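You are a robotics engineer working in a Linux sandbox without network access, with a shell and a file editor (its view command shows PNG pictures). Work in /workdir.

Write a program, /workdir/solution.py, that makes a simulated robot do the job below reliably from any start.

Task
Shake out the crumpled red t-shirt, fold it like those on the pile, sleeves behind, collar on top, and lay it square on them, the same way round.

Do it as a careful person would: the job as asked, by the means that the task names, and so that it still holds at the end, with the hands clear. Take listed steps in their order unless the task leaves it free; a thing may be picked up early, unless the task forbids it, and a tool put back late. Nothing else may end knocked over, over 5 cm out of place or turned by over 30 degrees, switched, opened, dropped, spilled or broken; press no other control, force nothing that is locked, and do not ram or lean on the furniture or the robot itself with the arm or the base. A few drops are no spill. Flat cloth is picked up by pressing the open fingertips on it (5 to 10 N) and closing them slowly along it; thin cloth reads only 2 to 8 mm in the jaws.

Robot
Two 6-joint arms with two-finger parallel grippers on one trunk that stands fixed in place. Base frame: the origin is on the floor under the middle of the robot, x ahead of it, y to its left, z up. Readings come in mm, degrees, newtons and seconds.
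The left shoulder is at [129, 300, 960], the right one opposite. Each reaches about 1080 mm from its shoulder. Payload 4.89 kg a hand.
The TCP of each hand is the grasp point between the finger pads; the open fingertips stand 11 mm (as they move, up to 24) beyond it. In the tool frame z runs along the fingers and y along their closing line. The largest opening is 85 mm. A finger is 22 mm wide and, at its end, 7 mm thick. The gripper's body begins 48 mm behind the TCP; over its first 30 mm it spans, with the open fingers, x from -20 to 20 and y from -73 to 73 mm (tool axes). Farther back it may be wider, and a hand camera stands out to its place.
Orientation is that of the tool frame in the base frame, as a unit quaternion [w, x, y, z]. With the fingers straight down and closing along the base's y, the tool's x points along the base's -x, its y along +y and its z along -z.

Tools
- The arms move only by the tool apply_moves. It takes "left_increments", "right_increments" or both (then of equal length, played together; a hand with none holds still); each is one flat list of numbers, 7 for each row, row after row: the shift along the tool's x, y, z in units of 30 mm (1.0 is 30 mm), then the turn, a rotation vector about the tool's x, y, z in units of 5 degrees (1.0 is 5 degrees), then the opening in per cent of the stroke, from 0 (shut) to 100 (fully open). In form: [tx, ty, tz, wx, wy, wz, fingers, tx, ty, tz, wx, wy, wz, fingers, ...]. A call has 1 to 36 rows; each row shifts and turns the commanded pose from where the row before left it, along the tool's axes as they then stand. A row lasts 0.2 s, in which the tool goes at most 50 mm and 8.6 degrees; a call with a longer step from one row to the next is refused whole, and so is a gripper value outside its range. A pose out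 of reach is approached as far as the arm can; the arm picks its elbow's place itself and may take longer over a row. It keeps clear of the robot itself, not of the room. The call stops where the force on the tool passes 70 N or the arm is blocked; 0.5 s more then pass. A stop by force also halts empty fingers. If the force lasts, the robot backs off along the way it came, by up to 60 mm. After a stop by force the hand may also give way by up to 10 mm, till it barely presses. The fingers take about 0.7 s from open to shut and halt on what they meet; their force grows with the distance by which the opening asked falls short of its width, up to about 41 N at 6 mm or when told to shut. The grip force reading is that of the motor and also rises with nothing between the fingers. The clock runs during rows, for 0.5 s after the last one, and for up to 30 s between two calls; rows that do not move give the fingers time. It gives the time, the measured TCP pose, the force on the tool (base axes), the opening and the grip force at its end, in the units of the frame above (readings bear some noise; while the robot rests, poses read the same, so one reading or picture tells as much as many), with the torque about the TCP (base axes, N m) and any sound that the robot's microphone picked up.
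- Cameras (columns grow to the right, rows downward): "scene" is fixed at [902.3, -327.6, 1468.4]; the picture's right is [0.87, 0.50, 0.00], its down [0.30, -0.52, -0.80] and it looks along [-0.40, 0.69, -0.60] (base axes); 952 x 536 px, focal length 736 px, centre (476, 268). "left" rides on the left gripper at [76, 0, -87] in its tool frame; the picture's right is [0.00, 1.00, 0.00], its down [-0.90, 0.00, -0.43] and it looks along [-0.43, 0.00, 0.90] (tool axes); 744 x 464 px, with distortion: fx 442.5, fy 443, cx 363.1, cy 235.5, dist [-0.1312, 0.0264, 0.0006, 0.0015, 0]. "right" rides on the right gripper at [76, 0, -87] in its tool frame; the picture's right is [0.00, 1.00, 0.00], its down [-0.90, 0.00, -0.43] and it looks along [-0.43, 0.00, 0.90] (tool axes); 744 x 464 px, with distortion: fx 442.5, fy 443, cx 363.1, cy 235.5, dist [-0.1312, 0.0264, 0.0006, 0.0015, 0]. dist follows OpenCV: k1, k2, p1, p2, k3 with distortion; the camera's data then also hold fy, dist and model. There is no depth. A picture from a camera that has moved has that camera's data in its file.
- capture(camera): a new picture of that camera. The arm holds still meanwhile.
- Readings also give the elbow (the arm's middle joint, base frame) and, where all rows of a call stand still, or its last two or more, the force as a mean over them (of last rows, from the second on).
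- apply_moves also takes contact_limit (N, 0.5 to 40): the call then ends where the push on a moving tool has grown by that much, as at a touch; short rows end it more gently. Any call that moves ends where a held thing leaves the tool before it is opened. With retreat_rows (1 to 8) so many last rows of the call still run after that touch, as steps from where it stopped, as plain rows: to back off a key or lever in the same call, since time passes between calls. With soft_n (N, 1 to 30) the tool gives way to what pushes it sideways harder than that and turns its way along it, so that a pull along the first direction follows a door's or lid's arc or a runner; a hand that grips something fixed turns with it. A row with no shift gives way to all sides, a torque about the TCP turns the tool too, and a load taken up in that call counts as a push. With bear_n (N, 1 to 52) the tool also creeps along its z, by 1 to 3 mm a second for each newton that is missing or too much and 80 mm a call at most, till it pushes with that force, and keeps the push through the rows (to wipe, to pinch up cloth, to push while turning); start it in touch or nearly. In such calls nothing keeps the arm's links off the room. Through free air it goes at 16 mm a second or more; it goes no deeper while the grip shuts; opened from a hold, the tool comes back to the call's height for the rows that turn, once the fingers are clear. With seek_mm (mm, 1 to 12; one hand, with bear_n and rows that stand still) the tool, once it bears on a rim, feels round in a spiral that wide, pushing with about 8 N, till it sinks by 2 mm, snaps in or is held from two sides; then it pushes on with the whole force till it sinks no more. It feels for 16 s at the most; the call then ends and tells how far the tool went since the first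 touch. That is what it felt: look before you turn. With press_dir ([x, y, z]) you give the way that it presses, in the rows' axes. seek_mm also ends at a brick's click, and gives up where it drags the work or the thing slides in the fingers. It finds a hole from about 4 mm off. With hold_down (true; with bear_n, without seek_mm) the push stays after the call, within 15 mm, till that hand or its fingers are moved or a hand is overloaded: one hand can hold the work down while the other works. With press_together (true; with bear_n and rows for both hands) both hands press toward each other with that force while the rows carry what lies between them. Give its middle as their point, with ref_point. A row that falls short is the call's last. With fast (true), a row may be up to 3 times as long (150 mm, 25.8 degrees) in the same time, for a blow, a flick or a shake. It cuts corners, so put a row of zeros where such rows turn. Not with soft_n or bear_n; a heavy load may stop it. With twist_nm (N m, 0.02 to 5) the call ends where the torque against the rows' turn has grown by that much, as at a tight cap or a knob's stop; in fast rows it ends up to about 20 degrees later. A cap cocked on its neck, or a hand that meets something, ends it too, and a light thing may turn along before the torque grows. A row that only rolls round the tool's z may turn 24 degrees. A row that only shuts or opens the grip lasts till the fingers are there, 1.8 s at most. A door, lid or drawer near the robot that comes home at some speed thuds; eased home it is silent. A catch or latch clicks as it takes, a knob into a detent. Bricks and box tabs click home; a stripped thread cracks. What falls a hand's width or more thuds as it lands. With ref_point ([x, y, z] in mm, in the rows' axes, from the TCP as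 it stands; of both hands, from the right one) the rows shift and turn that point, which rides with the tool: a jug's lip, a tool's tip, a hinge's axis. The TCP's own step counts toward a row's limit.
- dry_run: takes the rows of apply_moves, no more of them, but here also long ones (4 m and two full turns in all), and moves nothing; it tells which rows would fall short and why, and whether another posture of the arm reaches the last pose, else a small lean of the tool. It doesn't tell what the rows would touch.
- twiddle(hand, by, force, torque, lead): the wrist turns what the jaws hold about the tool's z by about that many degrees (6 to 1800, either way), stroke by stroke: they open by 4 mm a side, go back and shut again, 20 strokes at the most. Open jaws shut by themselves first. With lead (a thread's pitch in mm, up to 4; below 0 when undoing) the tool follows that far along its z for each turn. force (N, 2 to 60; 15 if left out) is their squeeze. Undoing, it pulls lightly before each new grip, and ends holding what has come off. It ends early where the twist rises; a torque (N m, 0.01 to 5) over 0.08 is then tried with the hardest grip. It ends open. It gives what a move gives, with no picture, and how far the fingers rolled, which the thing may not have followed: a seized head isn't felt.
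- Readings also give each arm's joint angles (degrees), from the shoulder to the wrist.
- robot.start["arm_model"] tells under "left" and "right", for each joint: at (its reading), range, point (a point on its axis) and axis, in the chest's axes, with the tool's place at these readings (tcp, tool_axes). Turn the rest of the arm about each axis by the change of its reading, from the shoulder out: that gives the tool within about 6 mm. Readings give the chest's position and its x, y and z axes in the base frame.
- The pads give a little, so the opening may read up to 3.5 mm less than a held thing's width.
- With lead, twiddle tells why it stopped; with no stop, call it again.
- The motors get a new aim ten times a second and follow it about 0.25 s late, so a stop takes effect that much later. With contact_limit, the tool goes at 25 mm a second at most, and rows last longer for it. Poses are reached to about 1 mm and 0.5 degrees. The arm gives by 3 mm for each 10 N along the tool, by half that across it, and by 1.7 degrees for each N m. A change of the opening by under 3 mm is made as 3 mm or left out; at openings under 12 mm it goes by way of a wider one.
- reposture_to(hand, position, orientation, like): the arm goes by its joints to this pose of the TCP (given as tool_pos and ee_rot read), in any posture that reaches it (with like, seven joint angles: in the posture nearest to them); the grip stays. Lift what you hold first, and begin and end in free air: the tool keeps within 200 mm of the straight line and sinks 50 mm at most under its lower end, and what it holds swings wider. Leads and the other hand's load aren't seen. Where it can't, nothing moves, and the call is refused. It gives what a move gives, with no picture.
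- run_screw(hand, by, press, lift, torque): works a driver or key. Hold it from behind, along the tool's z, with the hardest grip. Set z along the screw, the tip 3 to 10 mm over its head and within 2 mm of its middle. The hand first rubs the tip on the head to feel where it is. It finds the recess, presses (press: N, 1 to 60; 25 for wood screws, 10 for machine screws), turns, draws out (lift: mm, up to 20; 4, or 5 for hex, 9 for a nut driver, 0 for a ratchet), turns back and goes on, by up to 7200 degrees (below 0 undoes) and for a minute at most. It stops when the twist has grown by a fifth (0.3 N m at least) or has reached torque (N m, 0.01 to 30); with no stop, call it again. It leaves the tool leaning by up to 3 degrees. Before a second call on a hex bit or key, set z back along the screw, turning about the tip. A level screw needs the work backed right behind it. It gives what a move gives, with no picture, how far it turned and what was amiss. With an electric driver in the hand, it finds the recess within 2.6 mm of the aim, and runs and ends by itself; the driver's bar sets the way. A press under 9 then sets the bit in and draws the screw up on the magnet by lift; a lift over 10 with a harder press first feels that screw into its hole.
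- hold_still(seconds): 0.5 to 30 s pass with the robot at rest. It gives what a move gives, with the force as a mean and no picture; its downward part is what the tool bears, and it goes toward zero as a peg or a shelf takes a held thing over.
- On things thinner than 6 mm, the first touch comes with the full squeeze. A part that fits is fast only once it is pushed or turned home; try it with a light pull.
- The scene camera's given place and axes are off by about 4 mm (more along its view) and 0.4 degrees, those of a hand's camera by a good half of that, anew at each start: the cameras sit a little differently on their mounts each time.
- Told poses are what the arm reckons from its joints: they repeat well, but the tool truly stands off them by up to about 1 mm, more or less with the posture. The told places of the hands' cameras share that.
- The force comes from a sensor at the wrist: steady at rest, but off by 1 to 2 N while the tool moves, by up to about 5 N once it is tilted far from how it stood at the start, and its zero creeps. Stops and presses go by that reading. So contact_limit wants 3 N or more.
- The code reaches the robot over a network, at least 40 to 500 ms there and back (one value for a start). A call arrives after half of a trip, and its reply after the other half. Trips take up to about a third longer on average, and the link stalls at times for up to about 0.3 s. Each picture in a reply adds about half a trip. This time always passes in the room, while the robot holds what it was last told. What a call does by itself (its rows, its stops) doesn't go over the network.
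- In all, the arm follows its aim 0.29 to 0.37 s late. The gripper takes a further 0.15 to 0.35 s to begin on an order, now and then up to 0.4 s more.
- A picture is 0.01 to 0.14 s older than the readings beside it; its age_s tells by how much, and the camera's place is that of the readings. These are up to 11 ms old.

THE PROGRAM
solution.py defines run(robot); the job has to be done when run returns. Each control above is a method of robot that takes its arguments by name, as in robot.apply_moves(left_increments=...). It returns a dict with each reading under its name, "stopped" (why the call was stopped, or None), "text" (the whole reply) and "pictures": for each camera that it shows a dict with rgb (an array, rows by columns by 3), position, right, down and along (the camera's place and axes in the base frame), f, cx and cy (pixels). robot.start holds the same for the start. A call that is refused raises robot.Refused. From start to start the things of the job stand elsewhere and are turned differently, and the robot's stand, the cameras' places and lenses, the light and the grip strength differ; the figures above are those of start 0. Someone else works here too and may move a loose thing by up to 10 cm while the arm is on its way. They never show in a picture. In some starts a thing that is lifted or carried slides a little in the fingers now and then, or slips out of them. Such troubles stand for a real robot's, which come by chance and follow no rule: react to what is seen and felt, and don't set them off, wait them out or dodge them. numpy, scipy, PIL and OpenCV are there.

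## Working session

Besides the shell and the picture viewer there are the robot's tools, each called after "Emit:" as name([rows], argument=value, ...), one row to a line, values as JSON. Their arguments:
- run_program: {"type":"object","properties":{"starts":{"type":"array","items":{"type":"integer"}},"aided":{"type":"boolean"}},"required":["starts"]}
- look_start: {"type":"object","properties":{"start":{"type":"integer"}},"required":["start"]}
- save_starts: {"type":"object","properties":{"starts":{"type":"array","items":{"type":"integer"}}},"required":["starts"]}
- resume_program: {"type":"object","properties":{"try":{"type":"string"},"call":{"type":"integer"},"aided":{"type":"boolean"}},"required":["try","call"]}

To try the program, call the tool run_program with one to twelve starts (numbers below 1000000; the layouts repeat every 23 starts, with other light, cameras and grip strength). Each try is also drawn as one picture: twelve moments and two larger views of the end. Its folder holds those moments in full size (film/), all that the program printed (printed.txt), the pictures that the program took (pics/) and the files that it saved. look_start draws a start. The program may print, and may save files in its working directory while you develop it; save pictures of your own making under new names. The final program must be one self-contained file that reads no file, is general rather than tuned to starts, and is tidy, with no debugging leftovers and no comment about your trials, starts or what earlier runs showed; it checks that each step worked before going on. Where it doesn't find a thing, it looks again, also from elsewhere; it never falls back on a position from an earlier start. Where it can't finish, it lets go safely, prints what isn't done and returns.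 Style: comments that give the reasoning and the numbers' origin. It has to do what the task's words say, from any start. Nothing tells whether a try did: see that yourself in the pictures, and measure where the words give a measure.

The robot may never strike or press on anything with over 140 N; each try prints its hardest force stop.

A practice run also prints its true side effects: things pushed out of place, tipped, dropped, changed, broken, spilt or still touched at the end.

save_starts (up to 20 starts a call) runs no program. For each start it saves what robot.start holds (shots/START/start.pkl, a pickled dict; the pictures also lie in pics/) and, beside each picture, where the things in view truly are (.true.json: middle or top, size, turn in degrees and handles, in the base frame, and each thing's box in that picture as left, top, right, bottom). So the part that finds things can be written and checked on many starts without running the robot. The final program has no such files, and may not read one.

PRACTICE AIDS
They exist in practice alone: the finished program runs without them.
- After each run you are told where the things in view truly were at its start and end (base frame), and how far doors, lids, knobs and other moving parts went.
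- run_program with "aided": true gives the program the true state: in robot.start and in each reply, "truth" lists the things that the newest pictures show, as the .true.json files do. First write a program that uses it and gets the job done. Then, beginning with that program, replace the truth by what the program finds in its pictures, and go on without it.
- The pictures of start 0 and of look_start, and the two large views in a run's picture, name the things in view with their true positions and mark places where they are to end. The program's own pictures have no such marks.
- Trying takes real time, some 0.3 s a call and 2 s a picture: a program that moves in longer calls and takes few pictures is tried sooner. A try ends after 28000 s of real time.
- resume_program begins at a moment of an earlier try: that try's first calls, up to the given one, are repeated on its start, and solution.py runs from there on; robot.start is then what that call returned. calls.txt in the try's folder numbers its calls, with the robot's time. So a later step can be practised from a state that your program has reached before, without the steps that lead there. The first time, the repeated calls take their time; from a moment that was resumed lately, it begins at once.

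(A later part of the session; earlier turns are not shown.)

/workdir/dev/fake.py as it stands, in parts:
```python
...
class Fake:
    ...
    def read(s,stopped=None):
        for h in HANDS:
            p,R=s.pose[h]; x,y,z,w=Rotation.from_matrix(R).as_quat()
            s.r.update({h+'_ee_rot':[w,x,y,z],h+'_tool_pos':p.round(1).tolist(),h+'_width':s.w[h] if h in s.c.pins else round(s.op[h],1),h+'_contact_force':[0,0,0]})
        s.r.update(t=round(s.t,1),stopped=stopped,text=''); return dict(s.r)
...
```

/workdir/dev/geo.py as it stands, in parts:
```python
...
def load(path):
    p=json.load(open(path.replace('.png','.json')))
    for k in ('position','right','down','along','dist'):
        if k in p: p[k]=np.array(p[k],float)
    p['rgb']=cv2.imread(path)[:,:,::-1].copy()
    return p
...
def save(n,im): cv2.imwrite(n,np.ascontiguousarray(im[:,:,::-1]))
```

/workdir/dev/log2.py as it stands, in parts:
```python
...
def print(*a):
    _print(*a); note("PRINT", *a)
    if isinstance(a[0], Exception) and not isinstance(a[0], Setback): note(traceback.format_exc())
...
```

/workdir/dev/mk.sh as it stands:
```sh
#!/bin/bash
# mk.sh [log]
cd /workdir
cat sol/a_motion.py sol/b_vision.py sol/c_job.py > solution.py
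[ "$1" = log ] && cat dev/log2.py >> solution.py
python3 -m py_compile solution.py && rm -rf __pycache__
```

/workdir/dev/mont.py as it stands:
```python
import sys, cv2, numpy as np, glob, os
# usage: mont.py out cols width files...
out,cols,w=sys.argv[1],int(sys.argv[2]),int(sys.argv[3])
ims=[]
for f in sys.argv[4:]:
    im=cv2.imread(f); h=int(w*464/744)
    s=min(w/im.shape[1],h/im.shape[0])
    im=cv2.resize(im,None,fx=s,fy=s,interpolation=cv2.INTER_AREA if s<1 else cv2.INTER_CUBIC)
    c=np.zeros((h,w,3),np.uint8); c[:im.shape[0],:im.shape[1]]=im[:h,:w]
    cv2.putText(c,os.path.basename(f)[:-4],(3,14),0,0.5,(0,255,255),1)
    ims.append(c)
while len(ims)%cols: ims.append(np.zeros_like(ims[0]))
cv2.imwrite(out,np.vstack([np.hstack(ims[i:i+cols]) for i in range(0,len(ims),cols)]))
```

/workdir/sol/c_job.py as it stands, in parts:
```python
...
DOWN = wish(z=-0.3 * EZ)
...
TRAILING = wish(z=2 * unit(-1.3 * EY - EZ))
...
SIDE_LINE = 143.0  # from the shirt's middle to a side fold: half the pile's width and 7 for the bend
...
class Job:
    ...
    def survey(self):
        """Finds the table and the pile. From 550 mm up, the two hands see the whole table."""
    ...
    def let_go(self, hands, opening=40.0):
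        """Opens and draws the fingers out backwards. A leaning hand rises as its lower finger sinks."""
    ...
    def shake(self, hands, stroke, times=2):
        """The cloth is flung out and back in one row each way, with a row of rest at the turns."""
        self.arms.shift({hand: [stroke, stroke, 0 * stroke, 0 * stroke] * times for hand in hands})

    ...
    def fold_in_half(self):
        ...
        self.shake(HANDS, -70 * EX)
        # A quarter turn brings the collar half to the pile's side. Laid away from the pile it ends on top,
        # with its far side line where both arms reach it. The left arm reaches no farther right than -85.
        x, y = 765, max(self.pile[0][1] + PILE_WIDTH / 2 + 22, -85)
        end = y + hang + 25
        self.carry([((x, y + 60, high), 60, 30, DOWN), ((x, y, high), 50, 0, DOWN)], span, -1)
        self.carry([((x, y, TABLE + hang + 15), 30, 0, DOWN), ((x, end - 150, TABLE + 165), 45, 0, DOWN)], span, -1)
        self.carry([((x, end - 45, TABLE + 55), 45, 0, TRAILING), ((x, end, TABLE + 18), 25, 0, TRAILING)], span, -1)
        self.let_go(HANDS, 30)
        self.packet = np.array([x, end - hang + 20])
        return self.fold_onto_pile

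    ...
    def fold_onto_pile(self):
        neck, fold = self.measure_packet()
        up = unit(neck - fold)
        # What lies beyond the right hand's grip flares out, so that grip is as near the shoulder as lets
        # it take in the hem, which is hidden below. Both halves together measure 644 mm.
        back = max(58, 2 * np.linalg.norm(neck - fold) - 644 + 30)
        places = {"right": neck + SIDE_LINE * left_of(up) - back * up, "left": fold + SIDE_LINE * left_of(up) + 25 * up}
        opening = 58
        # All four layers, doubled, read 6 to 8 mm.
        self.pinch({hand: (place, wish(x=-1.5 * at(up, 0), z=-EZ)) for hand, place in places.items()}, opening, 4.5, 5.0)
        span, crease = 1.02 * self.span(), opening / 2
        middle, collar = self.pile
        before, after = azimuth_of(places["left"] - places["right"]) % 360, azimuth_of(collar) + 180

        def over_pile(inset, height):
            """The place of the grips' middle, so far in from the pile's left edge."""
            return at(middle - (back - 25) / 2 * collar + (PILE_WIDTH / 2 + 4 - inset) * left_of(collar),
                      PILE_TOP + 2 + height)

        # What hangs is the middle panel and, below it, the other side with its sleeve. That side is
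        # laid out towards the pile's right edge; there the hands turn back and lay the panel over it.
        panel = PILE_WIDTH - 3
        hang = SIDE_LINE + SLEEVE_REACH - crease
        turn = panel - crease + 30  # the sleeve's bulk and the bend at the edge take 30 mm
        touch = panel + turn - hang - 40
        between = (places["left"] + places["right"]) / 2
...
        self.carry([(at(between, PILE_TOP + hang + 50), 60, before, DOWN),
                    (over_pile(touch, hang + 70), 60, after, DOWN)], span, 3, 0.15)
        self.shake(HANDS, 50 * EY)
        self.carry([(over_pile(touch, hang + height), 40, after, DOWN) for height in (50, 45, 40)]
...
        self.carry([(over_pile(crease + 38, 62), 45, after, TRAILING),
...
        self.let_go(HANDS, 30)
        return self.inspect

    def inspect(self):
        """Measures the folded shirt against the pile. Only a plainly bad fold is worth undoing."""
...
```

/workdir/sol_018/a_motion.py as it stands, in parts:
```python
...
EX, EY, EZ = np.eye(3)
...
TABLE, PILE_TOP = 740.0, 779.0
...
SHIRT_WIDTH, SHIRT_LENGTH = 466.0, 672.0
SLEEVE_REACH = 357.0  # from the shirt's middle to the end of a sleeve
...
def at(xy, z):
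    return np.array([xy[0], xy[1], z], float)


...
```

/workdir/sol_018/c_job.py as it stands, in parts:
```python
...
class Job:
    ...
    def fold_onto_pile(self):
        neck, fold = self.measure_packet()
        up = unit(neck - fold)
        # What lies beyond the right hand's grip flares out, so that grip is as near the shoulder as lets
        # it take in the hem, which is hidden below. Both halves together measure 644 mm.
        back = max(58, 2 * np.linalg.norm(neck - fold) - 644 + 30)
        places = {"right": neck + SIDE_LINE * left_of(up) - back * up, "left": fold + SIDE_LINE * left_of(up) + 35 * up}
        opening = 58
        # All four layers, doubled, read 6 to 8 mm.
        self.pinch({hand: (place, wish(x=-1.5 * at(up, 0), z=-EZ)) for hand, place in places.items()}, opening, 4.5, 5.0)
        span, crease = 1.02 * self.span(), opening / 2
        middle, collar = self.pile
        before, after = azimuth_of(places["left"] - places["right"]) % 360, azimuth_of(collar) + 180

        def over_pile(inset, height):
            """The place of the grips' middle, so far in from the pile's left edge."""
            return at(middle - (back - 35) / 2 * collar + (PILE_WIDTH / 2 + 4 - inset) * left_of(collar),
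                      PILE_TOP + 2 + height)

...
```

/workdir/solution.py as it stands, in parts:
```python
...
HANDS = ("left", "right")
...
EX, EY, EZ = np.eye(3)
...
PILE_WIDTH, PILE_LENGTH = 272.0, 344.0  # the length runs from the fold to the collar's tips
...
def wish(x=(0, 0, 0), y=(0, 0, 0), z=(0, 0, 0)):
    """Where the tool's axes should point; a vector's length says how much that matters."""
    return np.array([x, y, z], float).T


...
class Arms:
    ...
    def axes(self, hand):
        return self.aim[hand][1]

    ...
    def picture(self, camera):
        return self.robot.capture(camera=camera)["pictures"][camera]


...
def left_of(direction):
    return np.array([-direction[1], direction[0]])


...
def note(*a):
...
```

View /workdir/out/m.png

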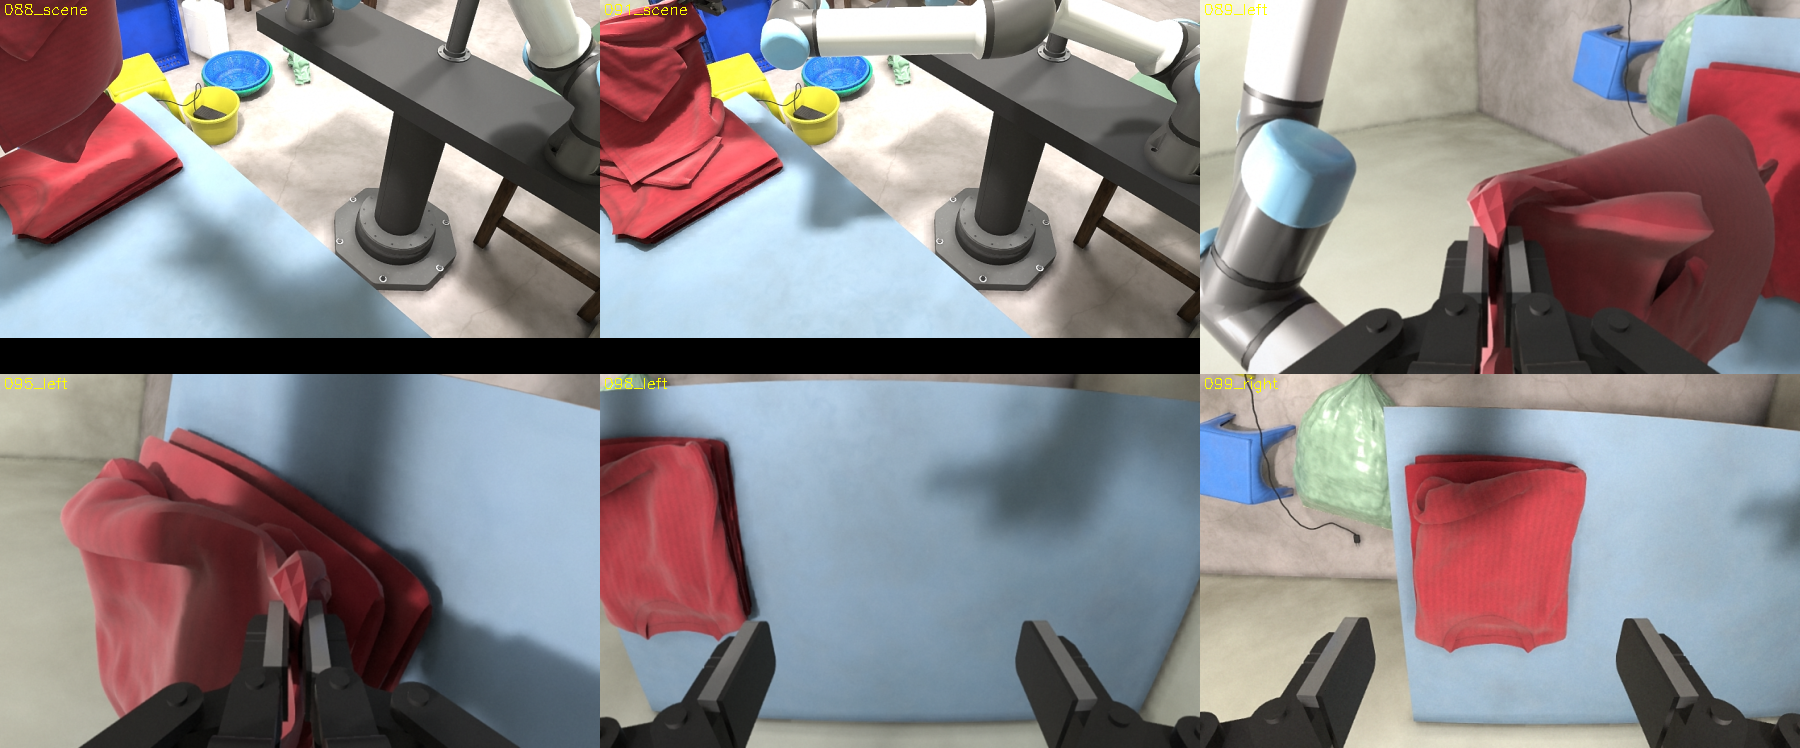

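```bash
cd /workdir; python3 - <<'E'
p='sol/c_job.py'; s=open(p).read()
def rep(a,b,n=1):
    global s
    assert s.count(a)==n,(a,s.count(a)); s=s.replace(a,b)
rep('+ SIDE_LINE * left_of(up) + 25 * up}','+ SIDE_LINE * left_of(up) + 35 * up}')
rep('''def over_pile(inset, height):''','''def over_pile(inset, height, ahead=0):''')
rep('middle - (back - 25) / 2 * collar','middle + (ahead - (back - 35) / 2) * collar')
rep('(over_pile(touch, hang + 70), 60, after, DOWN)','(over_pile(touch, hang + 70, -24), 60, after, DOWN)')
rep('''        self.carry([(over_pile(touch, hang + height), 40, after, DOWN) for height in (50, 45, 40)]
                   + [(over_pile(panel - 10, turn + 10), 45, after, DOWN)], span, 3, 0.15)''',
'''        self.carry([(over_pile(touch, hang + height, -24), 40, after, DOWN) for height in (50, 45, 40)]
                   + [(over_pile(panel - 55, turn + 58, -24), 45, after, DOWN),
                      (over_pile(panel - 10, turn + 10, 12), 25, after, DOWN)], span, 3, 0.15)''')
open(p,'w').write(s)
E
cat > dev/resume.py <<'E'


# ---- development: begin at the last fold, with pictures on the way
TOPVIEW = True
def snap(self, name, cameras):
    note("SNAP", name, *[v for h in HANDS for v in (h, "x", self.arms.axes(h)[:, 0], "z", self.arms.axes(h)[:, 2])])
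    for camera in cameras: self.arms.picture(camera)
_carry = Job.carry
count = [0]
def carry(self, path, span, *a, **k):
    count[0] += 1
    if count[0] == 2 and TOPVIEW:
        _carry(self, [path[0], ((680, 60, 1260), 60, 100, wish(z=-3 * EZ))], span, *a, **k); snap(self, "top", ("scene", "left", "right"))
        path = path[1:]
    _carry(self, path, span, *a, **k)
    if count[0] == 3: snap(self, "turn", ("scene",))
Job.carry = carry
def work(self):
    self.survey()
    self.packet = np.array([765, max(self.pile[0][1] + PILE_WIDTH / 2 + 22, -85) + 45])
    self.fold_onto_pile()
    self.inspect()
Job.work = work
E
python3 dev/t_last.py | grep -v " f0 .* f0 "; dev/mk.sh log; cat dev/resume.py >> solution.py
```

```text
pile 841 -333
pile 841 -233
pile 841 -133
pile 891 -283
```

Emit:
resume_program(try="018_start38", call=49)

```text
start 38: the program ran to its end; ended at 164 s after 24 calls; force stops 0; side effects: none; picture: runs/021_start38/film.png
truly, at the start (base frame, mm): red t-shirt middle [790.0, 128.0, 774.0], its own corners (two of the hem, then the upper outer ends) [[907.0, 37.0, 742.0], [906.0, 207.0, 742.0], [803.0, 110.0, 777.0], [740.0, 19.0, 790.0]], the middle of its top edge [797.0, 183.0, 802.0], 15% lying open; folded red t-shirt middle [851.0, -333.0, 769.0], turned -89.0 degrees
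truly, at the end (base frame, mm): red t-shirt middle [826.0, -327.0, 794.0], its own corners (two of the hem, then the upper outer ends) [[967.0, -301.0, 788.0], [931.0, -356.0, 785.0], [859.0, -262.0, 780.0], [885.0, -379.0, 798.0]], the middle of its top edge [1017.0, -330.0, 781.0], 27% lying open
The shirt lies folded on the pile.
```

```bash
cd /workdir; d=runs/021_start38/pics; grep "carry\|shake\|SNAP" runs/021_start38/log.txt | cut -c1-130; S=($(ls $d/*_scene.png)); L=($(ls $d/*_left.png)); R=($(ls $d/*_right.png)); rm out/m.png; python3 dev/mont.py out/m.png 3 620 ${S[0]} ${L[2]} ${R[2]} ${S[1]} ${L[3]} ${R[3]}
```

```text
[11 t=141.4 r=202 n=4] fold_onto_pile/carry/carry L [903,248,903] 6.9 [-0,-1,-1] R [889,12,902] 5.1 [-0,-0,-1] 
[12 t=145.7 r=254 n=14] fold_onto_pile/carry/carry L [656,176,1282] 6.3 [-0,-0,-1] R [693,-58,1282] 4.8 [0,-40,-70] 
SNAP top left x [-15,99,9] z [14,11,-98] right x [-23,97,-9] z [34,-0,-94]
[16 t=149.1 r=310 n=10] fold_onto_pile/carry/carry L [679,-199,1332] 6.0 [3,1,-1] R [908,-239,1334] 4.8 [-3,-1,-1] 
[17 t=151.4 r=341 n=8] fold_onto_pile/shake L [678,-197,1332] 6.0 [3,1,-0] R [908,-237,1335] 4.8 [-3,0,-1] 
[18 t=155.4 r=379 n=12] fold_onto_pile/carry/carry L [704,-430,1068] 5.1 [2,0,-1] R [948,-457,1084] 4.5 [-2,-0,-1] 
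SNAP turn left x [-93,-37,-0] z [35,-87,-34] right x [-97,6,-24] z [25,23,-94]
[20 t=158.9 r=419 n=12] fold_onto_pile/carry/carry L [701,-193,818] 5.1 [80,10,30] R [938,-204,828] 4.5 [-1,-1,0] 
```

View /workdir/out/m.png

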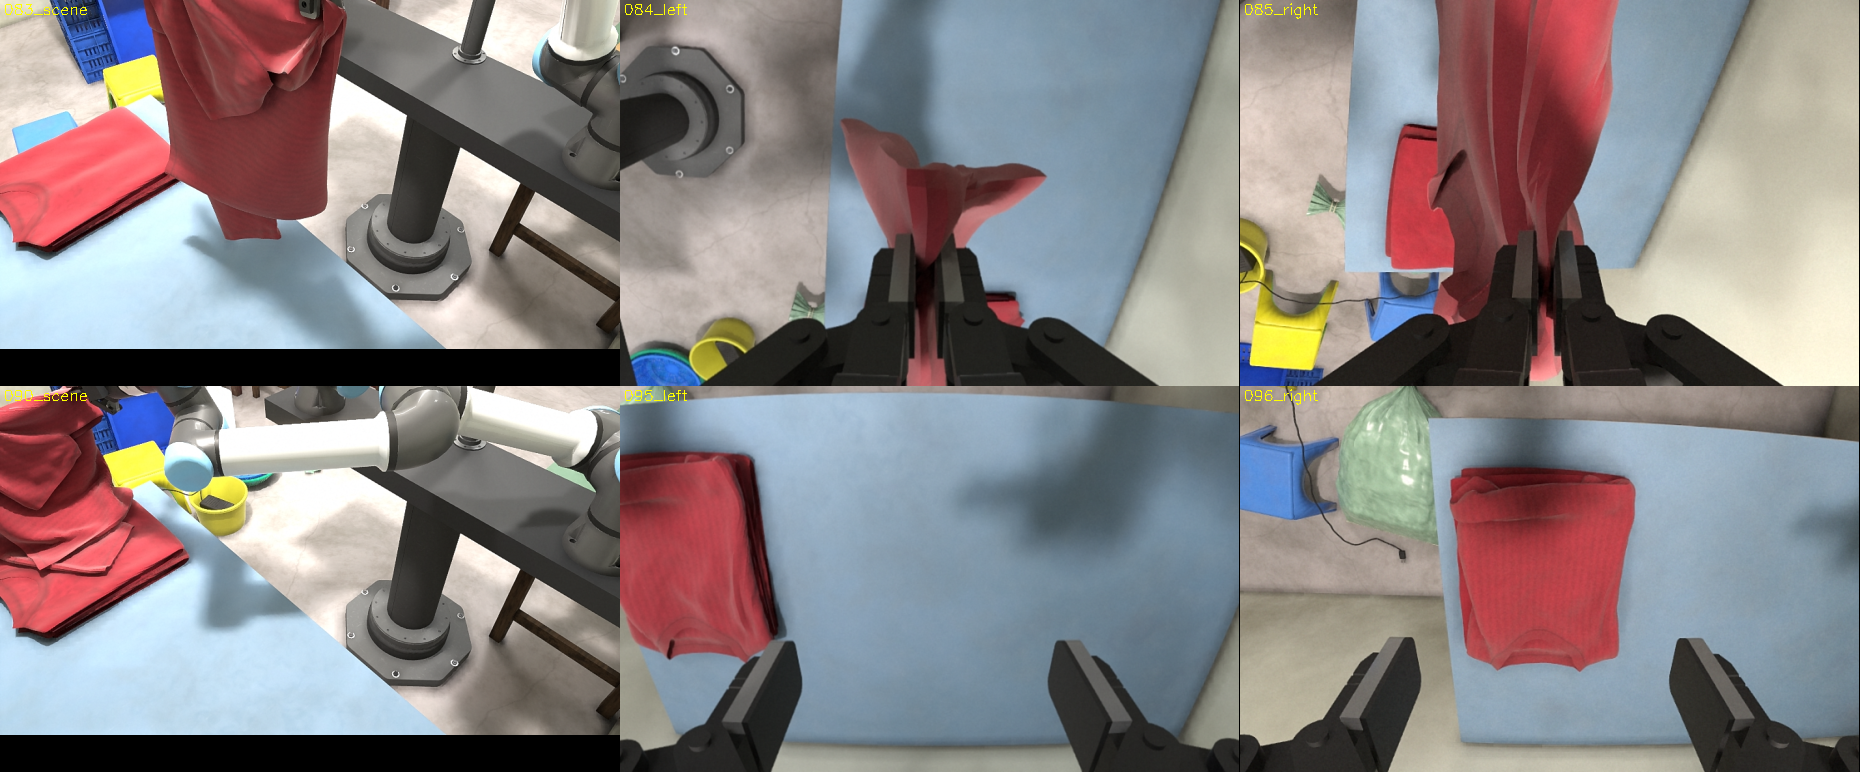

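```bash
cd /workdir; cat > dev/plane.py <<'E'
import sys; sys.path.insert(0,'dev'); import geo, numpy as np, cv2
M={}; exec(open('sol/a_motion.py').read()+open('sol/b_vision.py').read(),M)
def view(f,L,R,off):
    p=geo.load(f); L,R=np.array(L,float),np.array(R,float); u=(L-R)/np.linalg.norm(L-R); n=np.cross(u,[0,0,1.])
    a=np.arange(-400,120,1.); h=np.arange(30,-560,-1.)
    P=L+a[None,:,None]*u+h[:,None,None]*np.array([0,0,1.])+off*n
    im=cv2.remap(np.asarray(p['rgb'],np.float32),M['project'](p,P),None,cv2.INTER_LINEAR)
    im=np.ascontiguousarray(np.clip((im-15)*1.6,0,255).astype(np.uint8))
    im[30::50,::6]=(255,255,0); im[::6,0::50]=(255,255,0); cv2.circle(im,(400,30),4,(0,255,0)); cv2.circle(im,(int(400-np.linalg.norm(L-R)),30),4,(0,255,0))
    return im
if __name__=='__main__':
    f='runs/021_start38/pics/083_scene.png'; print(geo.load(f)['position'])
    geo.save('out/m.png',np.hstack([view(f,(659,179,1258),(701,-58,1259),o) for o in (0,25)]))
E
python3 dev/plane.py
```

```text
[ 977.3  514.6 1507.9]
```

View /workdir/out/m.png

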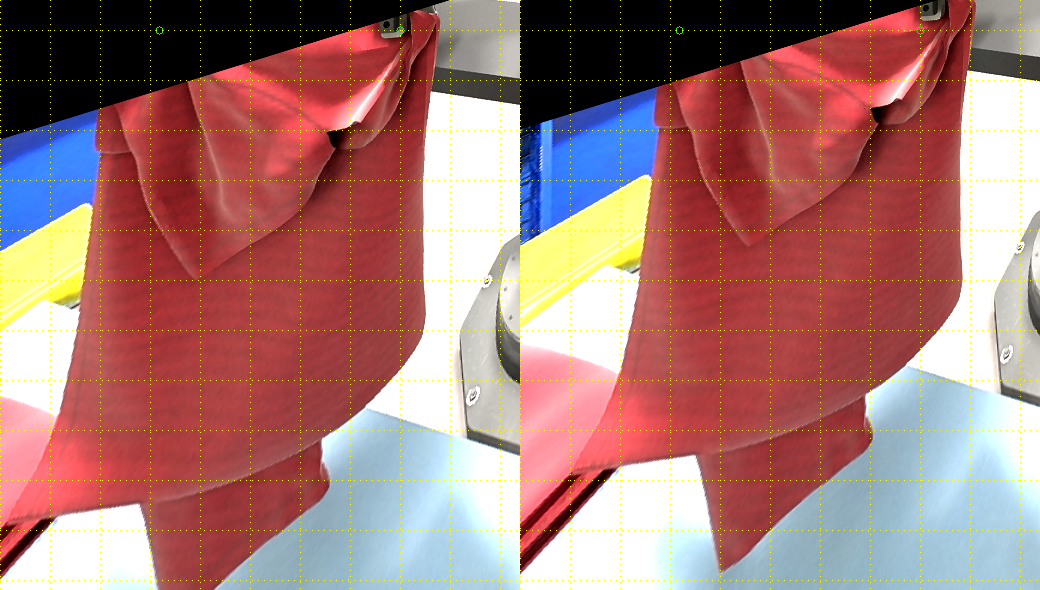

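```bash
cd /workdir; python3 - <<'E'
p='sol/c_job.py'; s=open(p).read()
a=s.index('        # What hangs is the middle panel'); b=s.index('        self.let_go(HANDS, 30)\n        return self.inspect')
s=s[:a]+'''        # What hangs is the middle panel and, below it, the other side with its sleeve. That side is
        # laid out towards the pile's right edge; there the hands turn back and lay the panel over it.
        hang, seam = SIDE_LINE + SLEEVE_REACH - crease, SIDE_LINE + SHIRT_WIDTH / 2 - crease
        turn = PILE_WIDTH - crease + 37  # the sleeve's bulk and the bend at the edge take 37 mm
        between = (places["left"] + places["right"]) / 2
        self.carry([(at(between, 880), 40, before, DOWN)], span, 3, 0.15)
        self.carry([(at(between, PILE_TOP + hang + 50), 60, before, DOWN),
                    (over_pile(-40, hang + 70), 60, after, DOWN)], span, 3, 0.15)
        self.shake(HANDS, 50 * EY)
        self.carry([(over_pile(-40, hang + 45), 15, after, DOWN), (over_pile(110, seam - 20), 45, after, DOWN),
                    (over_pile(190, seam - 55), 40, after, DOWN), (over_pile(250, seam - 55), 40, after, DOWN),
                    (over_pile(315, seam - 35), 30, after, DOWN)], span, 3, 0.15)
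        self.carry([(over_pile(PILE_WIDTH - 13, turn), 30, after, DOWN),
                    (over_pile(crease + 38, 62), 45, after, TRAILING),
                    (over_pile(crease - 7, 26), 25, after, TRAILING)], span, 3, 0.15)
'''+s[b:]
s=s.replace('def over_pile(inset, height, ahead=0):','def over_pile(inset, height):').replace('middle + (ahead - (back - 35) / 2) * collar','middle - (back - 35) / 2 * collar')
open(p,'w').write(s)
E
python3 dev/t_last.py
```

```text
pile 841 -333
4   l f0 [yaw   6 up   9 lean 10] [yaw   6 up   9 lean 10] [yaw   6 up   9 lean 10]  r f0 [yaw  -1 up  -3 lean 10] [yaw  -1 up  -1 lean 15] [yaw  -1 up   0 lean 20]
17   l f0 [yaw   7 up   7 lean 30] [yaw -15 up -21 lean 30] [yaw   3 up  -0 lean 50]  r f0 [yaw   9 up  11 lean 50] [yaw   3 up  11 lean 50] [yaw -23 up  14 lean 70]
16   l f26 [yaw  -1 up  -0 lean 50] [yaw   9 up  -0 lean 60] [yaw  35 up   0 lean 80]  r f0 [yaw -10 up  19 lean 40] [yaw   1 up  14 lean 20] [yaw  -7 up  17 lean 20]
15   l f0 [yaw   8 up  -0 lean 60] [yaw   4 up  13 lean 60] [yaw   8 up  13 lean 60]  r f0 [yaw   4 up   7 lean 30] [yaw  -4 up  14 lean 30] [yaw   2 up  14 lean 30]
pile 841 -233
4   l f0 [yaw  -2 up   0 lean  0] [yaw  -2 up   0 lean  0] [yaw  -1 up   0 lean  0]  r f0 [yaw  -0 up  -3 lean 10] [yaw  -1 up   1 lean 15] [yaw  -1 up   5 lean 20]
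17   l f0 [yaw   8 up   7 lean 30] [yaw -11 up -14 lean 30] [yaw   9 up  -0 lean 40]  r f0 [yaw  -1 up  -0 lean 50] [yaw   4 up  13 lean 60] [yaw -21 up  26 lean 60]
16   l f0 [yaw   3 up  -0 lean 30] [yaw   9 up  10 lean 40] [yaw   8 up  -0 lean 60]  r f0 [yaw  -4 up  19 lean 40] [yaw  -8 up  10 lean 20] [yaw  -1 up  17 lean 20]
15   l f0 [yaw   7 up  11 lean 50] [yaw   1 up   0 lean 50] [yaw   5 up   0 lean 50]  r f0 [yaw  -5 up  14 lean 20] [yaw   1 up  11 lean 23] [yaw   7 up  14 lean 30]
pile 841 -133
5   l f0 [yaw  -2 up   6 lean  7] [yaw  -2 up   9 lean 10] [yaw  -2 up   9 lean 10]  r f0 [yaw   2 up -11 lean 24] [yaw   5 up  -0 lean 30] [yaw   5 up  -0 lean 30]
16   l f0 [yaw  -0 up   7 lean 30] [yaw   1 up  -4 lean 30] [yaw   2 up  -7 lean 30]  r f0 [yaw   5 up  -0 lean 60] [yaw  -1 up  14 lean 70] [yaw -29 up  15 lean 80]
16   l f0 [yaw   7 up   7 lean 30] [yaw  -0 up   7 lean 30] [yaw  -4 up   0 lean 50]  r f0 [yaw -13 up  11 lean 50] [yaw  -3 up  14 lean 30] [yaw -10 up  14 lean 20]
15   l f0 [yaw  -2 up  10 lean 40] [yaw   1 up  11 lean 50] [yaw   6 up  11 lean 50]  r f0 [yaw  -0 up  20 lean 20] [yaw   6 up  17 lean 20] [yaw  11 up  17 lean 20]
pile 891 -283
4   l f0 [yaw   6 up   9 lean 10] [yaw   6 up   9 lean 10] [yaw   6 up   9 lean 10]  r f0 [yaw  -1 up  -3 lean 10] [yaw  -1 up  -1 lean 15] [yaw  -1 up   0 lean 20]
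18   l f0 [yaw   8 up   9 lean 35] [yaw -15 up -19 lean 40] [yaw   8 up  -0 lean 50]  r f0 [yaw  11 up   6 lean 50] [yaw   1 up  13 lean 60] [yaw -30 up  28 lean 70]
16   l f16 [yaw   3 up  -0 lean 50] [yaw  13 up  -0 lean 50] [yaw  38 up  -0 lean 80]  r f0 [yaw -12 up  23 lean 50] [yaw   2 up  26 lean 30] [yaw  -6 up  26 lean 30]
15   l f0 [yaw  12 up  -0 lean 60] [yaw   6 up   9 lean 60] [yaw   5 up  -0 lean 60]  r f0 [yaw   7 up  17 lean 20] [yaw  -3 up  19 lean 23] [yaw   4 up  21 lean 30]
```

```bash
cd /workdir; rm out/m.png; python3 dev/mont.py out/m.png 3 620 $(for s in 018_start36 018_start39 018_start40 018_start41 018_start42 017_start35 017_start34 017_start27 017_start51; do ls runs/$s/film/10_*.png; done)
```

```text
(no output)
```

View /workdir/out/m.png

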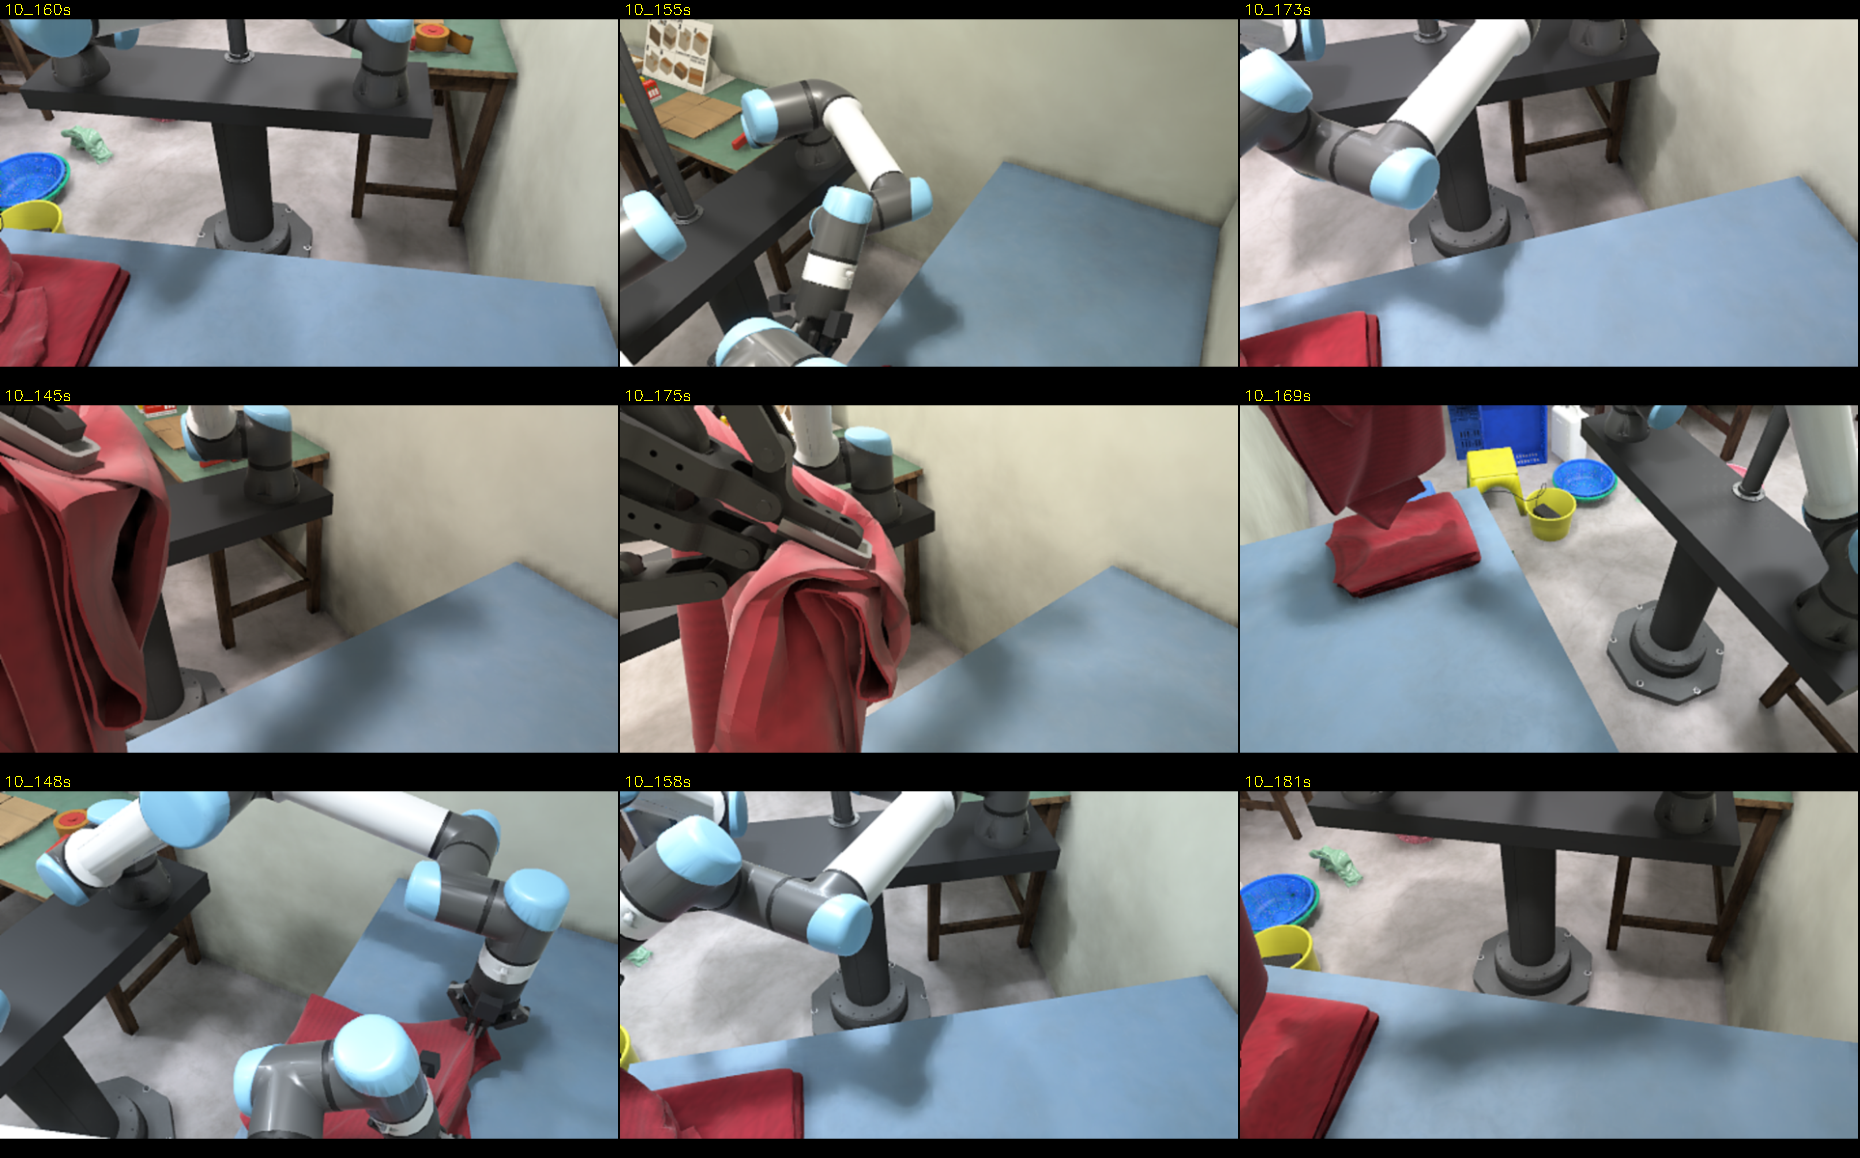

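```bash
cd /workdir; python3 - <<'E'
p='sol/c_job.py'; s=open(p).read()
a=s.index('        self.carry([(over_pile(-40, hang + 45)'); b=s.index('        self.carry([(over_pile(PILE_WIDTH - 13, turn)')
s=s[:a]+'''        self.carry([(over_pile(-40, hang + 45), 15, after - 6, DOWN), (over_pile(120, seam), 45, after - 12, DOWN),
                    (over_pile(220, seam - 55), 35, after - 8, DOWN), (over_pile(260, seam - 45), 30, after - 5, DOWN),
                    (over_pile(292, seam - 12), 25, after - 4, DOWN)], span, 3, 0.15)
'''+s[b:]
s=s.replace('(over_pile(-40, hang + 70), 60, after, DOWN)','(over_pile(-40, hang + 70), 60, after - 6, DOWN)')
open(p,'w').write(s)
E
python3 dev/t_last.py | grep -v "^[45] "; sed -i 's/^TOPVIEW = True/TOPVIEW = False/' dev/resume.py; sed -i 's/if count\[0\] == 3: snap(self, "turn", ("scene",))/if count[0] in (2, 3): snap(self, "turn", ("scene", "left"))/' dev/resume.py; dev/mk.sh log; cat dev/resume.py >> solution.py
```

```text
pile 841 -333
17   l f0 [yaw   7 up   7 lean 30] [yaw -11 up -21 lean 30] [yaw  10 up  -0 lean 50]  r f0 [yaw   9 up  11 lean 50] [yaw   5 up  11 lean 50] [yaw -18 up  14 lean 70]
16   l f3 [yaw   9 up  -0 lean 50] [yaw  11 up  -0 lean 60] [yaw  40 up  -0 lean 80]  r f0 [yaw  -2 up  19 lean 40] [yaw   1 up  14 lean 20] [yaw  -2 up  17 lean 20]
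15   l f0 [yaw   8 up  -0 lean 60] [yaw   4 up  13 lean 60] [yaw   8 up  13 lean 60]  r f0 [yaw   4 up   7 lean 30] [yaw  -4 up  14 lean 30] [yaw   2 up  14 lean 30]
pile 841 -233
17   l f0 [yaw   8 up   7 lean 30] [yaw  -7 up -14 lean 30] [yaw   4 up -10 lean 40]  r f0 [yaw  -1 up  -0 lean 50] [yaw   6 up  13 lean 60] [yaw -16 up  26 lean 60]
16   l f0 [yaw  -1 up  -0 lean 40] [yaw   4 up   6 lean 50] [yaw  13 up  -0 lean 60]  r f0 [yaw -10 up  11 lean 50] [yaw  -1 up  12 lean 25] [yaw   4 up  17 lean 20]
15   l f0 [yaw   7 up  11 lean 50] [yaw   1 up  -0 lean 50] [yaw   5 up  -0 lean 50]  r f0 [yaw  -5 up  14 lean 20] [yaw   1 up  11 lean 23] [yaw   7 up  14 lean 30]
pile 841 -133
16   l f0 [yaw  -0 up   7 lean 30] [yaw -10 up   4 lean 30] [yaw  -7 up -17 lean 20]  r f0 [yaw   5 up  -0 lean 60] [yaw   0 up  14 lean 70] [yaw -24 up  15 lean 80]
16   l f0 [yaw   5 up  -0 lean 30] [yaw   3 up   4 lean 30] [yaw   2 up  -0 lean 40]  r f0 [yaw  -4 up  11 lean 50] [yaw  -2 up  11 lean 25] [yaw  -4 up  17 lean 20]
15   l f0 [yaw  -2 up  10 lean 40] [yaw   1 up  11 lean 50] [yaw   6 up  11 lean 50]  r f0 [yaw  -0 up  20 lean 20] [yaw   6 up  17 lean 20] [yaw  11 up  17 lean 20]
pile 891 -283
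18   l f0 [yaw   8 up   9 lean 35] [yaw -11 up -19 lean 40] [yaw   5 up -11 lean 50]  r f0 [yaw  11 up   6 lean 50] [yaw   4 up  13 lean 60] [yaw -31 up  14 lean 70]
16   l f0 [yaw  14 up  -0 lean 50] [yaw  15 up  -0 lean 60] [yaw  38 up -14 lean 70]  r f0 [yaw -14 up  11 lean 50] [yaw  -7 up  17 lean 35] [yaw  -1 up  26 lean 30]
15   l f0 [yaw  12 up  -0 lean 50] [yaw   1 up  -0 lean 50] [yaw   5 up  -0 lean 50]  r f0 [yaw   7 up  17 lean 20] [yaw  -3 up  17 lean 20] [yaw   2 up  17 lean 20]
```

Emit:
resume_program(try="018_start38", call=49)

```text
start 38: the program ran to its end; ended at 165 s after 23 calls; force stops 0; side effects: none; picture: runs/022_start38/film.png
truly, at the start (base frame, mm): red t-shirt middle [790.0, 128.0, 774.0], its own corners (two of the hem, then the upper outer ends) [[907.0, 37.0, 742.0], [906.0, 207.0, 742.0], [803.0, 110.0, 777.0], [740.0, 19.0, 790.0]], the middle of its top edge [797.0, 183.0, 802.0], 15% lying open; folded red t-shirt middle [851.0, -333.0, 769.0], turned -89.0 degrees
truly, at the end (base frame, mm): red t-shirt middle [827.0, -346.0, 790.0], its own corners (two of the hem, then the upper outer ends) [[962.0, -306.0, 780.0], [949.0, -417.0, 784.0], [870.0, -326.0, 780.0], [875.0, -357.0, 785.0]], the middle of its top edge [1014.0, -337.0, 781.0], 31% lying open
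Not done: the folded shirt lies 33 mm off the pile.
```

```bash
cd /workdir; d=runs/022_start38/pics; grep "carry\|shake\|SNAP" runs/022_start38/log.txt | cut -c1-130; S=($(ls $d/*_scene.png)); L=($(ls $d/*_left.png)); R=($(ls $d/*_right.png)); rm out/m.png; python3 dev/mont.py out/m.png 3 620 ${S[0]} ${S[1]} $(ls runs/022_start38/film/*.png | tail -1) ${L[2]} ${L[-1]} ${R[-1]}
```

```text
[11 t=142.4 r=169 n=4] fold_onto_pile/carry/carry L [902,247,903] 6.9 [0,-1,-1] R [890,10,902] 5.1 [-0,0,-1] 
[12 t=146.9 r=216 n=17] fold_onto_pile/carry/carry L [702,-122,1337] 6.0 [2,1,-0] R [930,-187,1330] 4.8 [-3,0,-1] 
SNAP turn left x [-100,-7,-0] z [5,-76,-64] right x [-89,39,-24] z [45,82,-34]
[15 t=149.6 r=246 n=8] fold_onto_pile/shake L [702,-122,1337] 6.0 [2,0,-1] R [930,-186,1330] 4.8 [-3,-1,-1] 
[16 t=154.7 r=298 n=16] fold_onto_pile/carry/carry L [688,-456,1120] 4.8 [4,-0,-2] R [933,-499,1138] 4.8 [-4,0,-1] 
SNAP turn left x [-81,-58,-0] z [57,-80,-17] right x [-95,11,-30] z [31,15,-94]
[19 t=158.9 r=349 n=15] fold_onto_pile/carry/carry L [701,-194,819] 4.8 [1,1,0] R [936,-206,827] 4.8 [-1,-1,0] 
```

View /workdir/out/m.png

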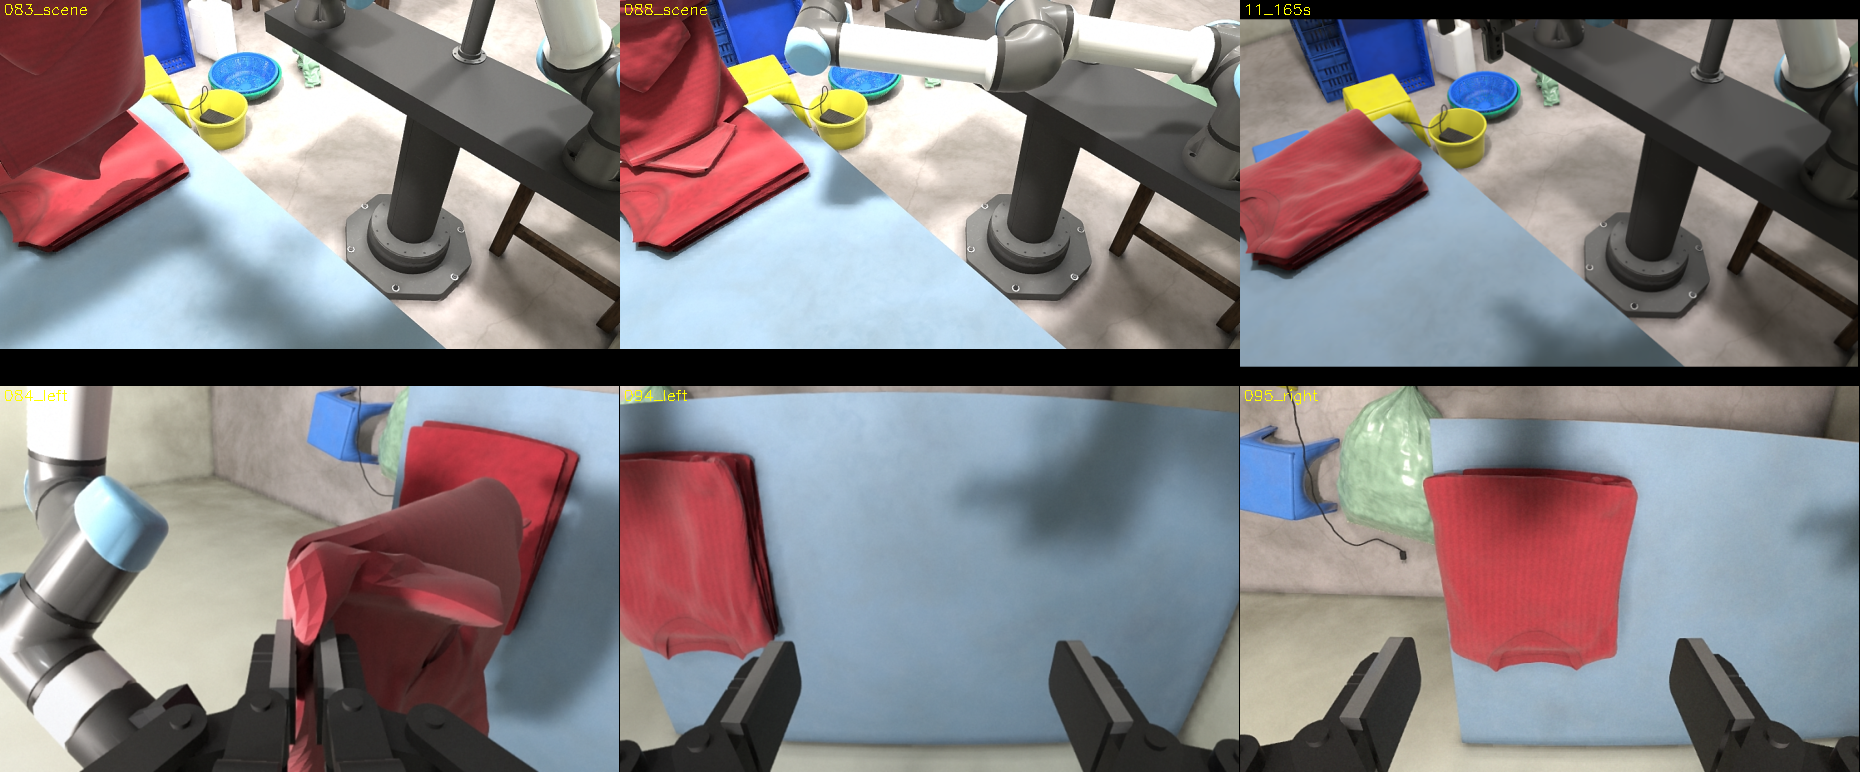

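```bash
cd /workdir; d=runs/022_start38/pics; R=($(ls $d/*_right.png)); S=($(ls $d/*_scene.png)); python3 dev/o.py out/m.png 0.8 3 ${R[0]}:610:1080:-553:-133:779 ${R[-1]}:610:1080:-553:-133:792 ${S[1]}:610:1080:-553:-133:782
```

```text
(no output)
```

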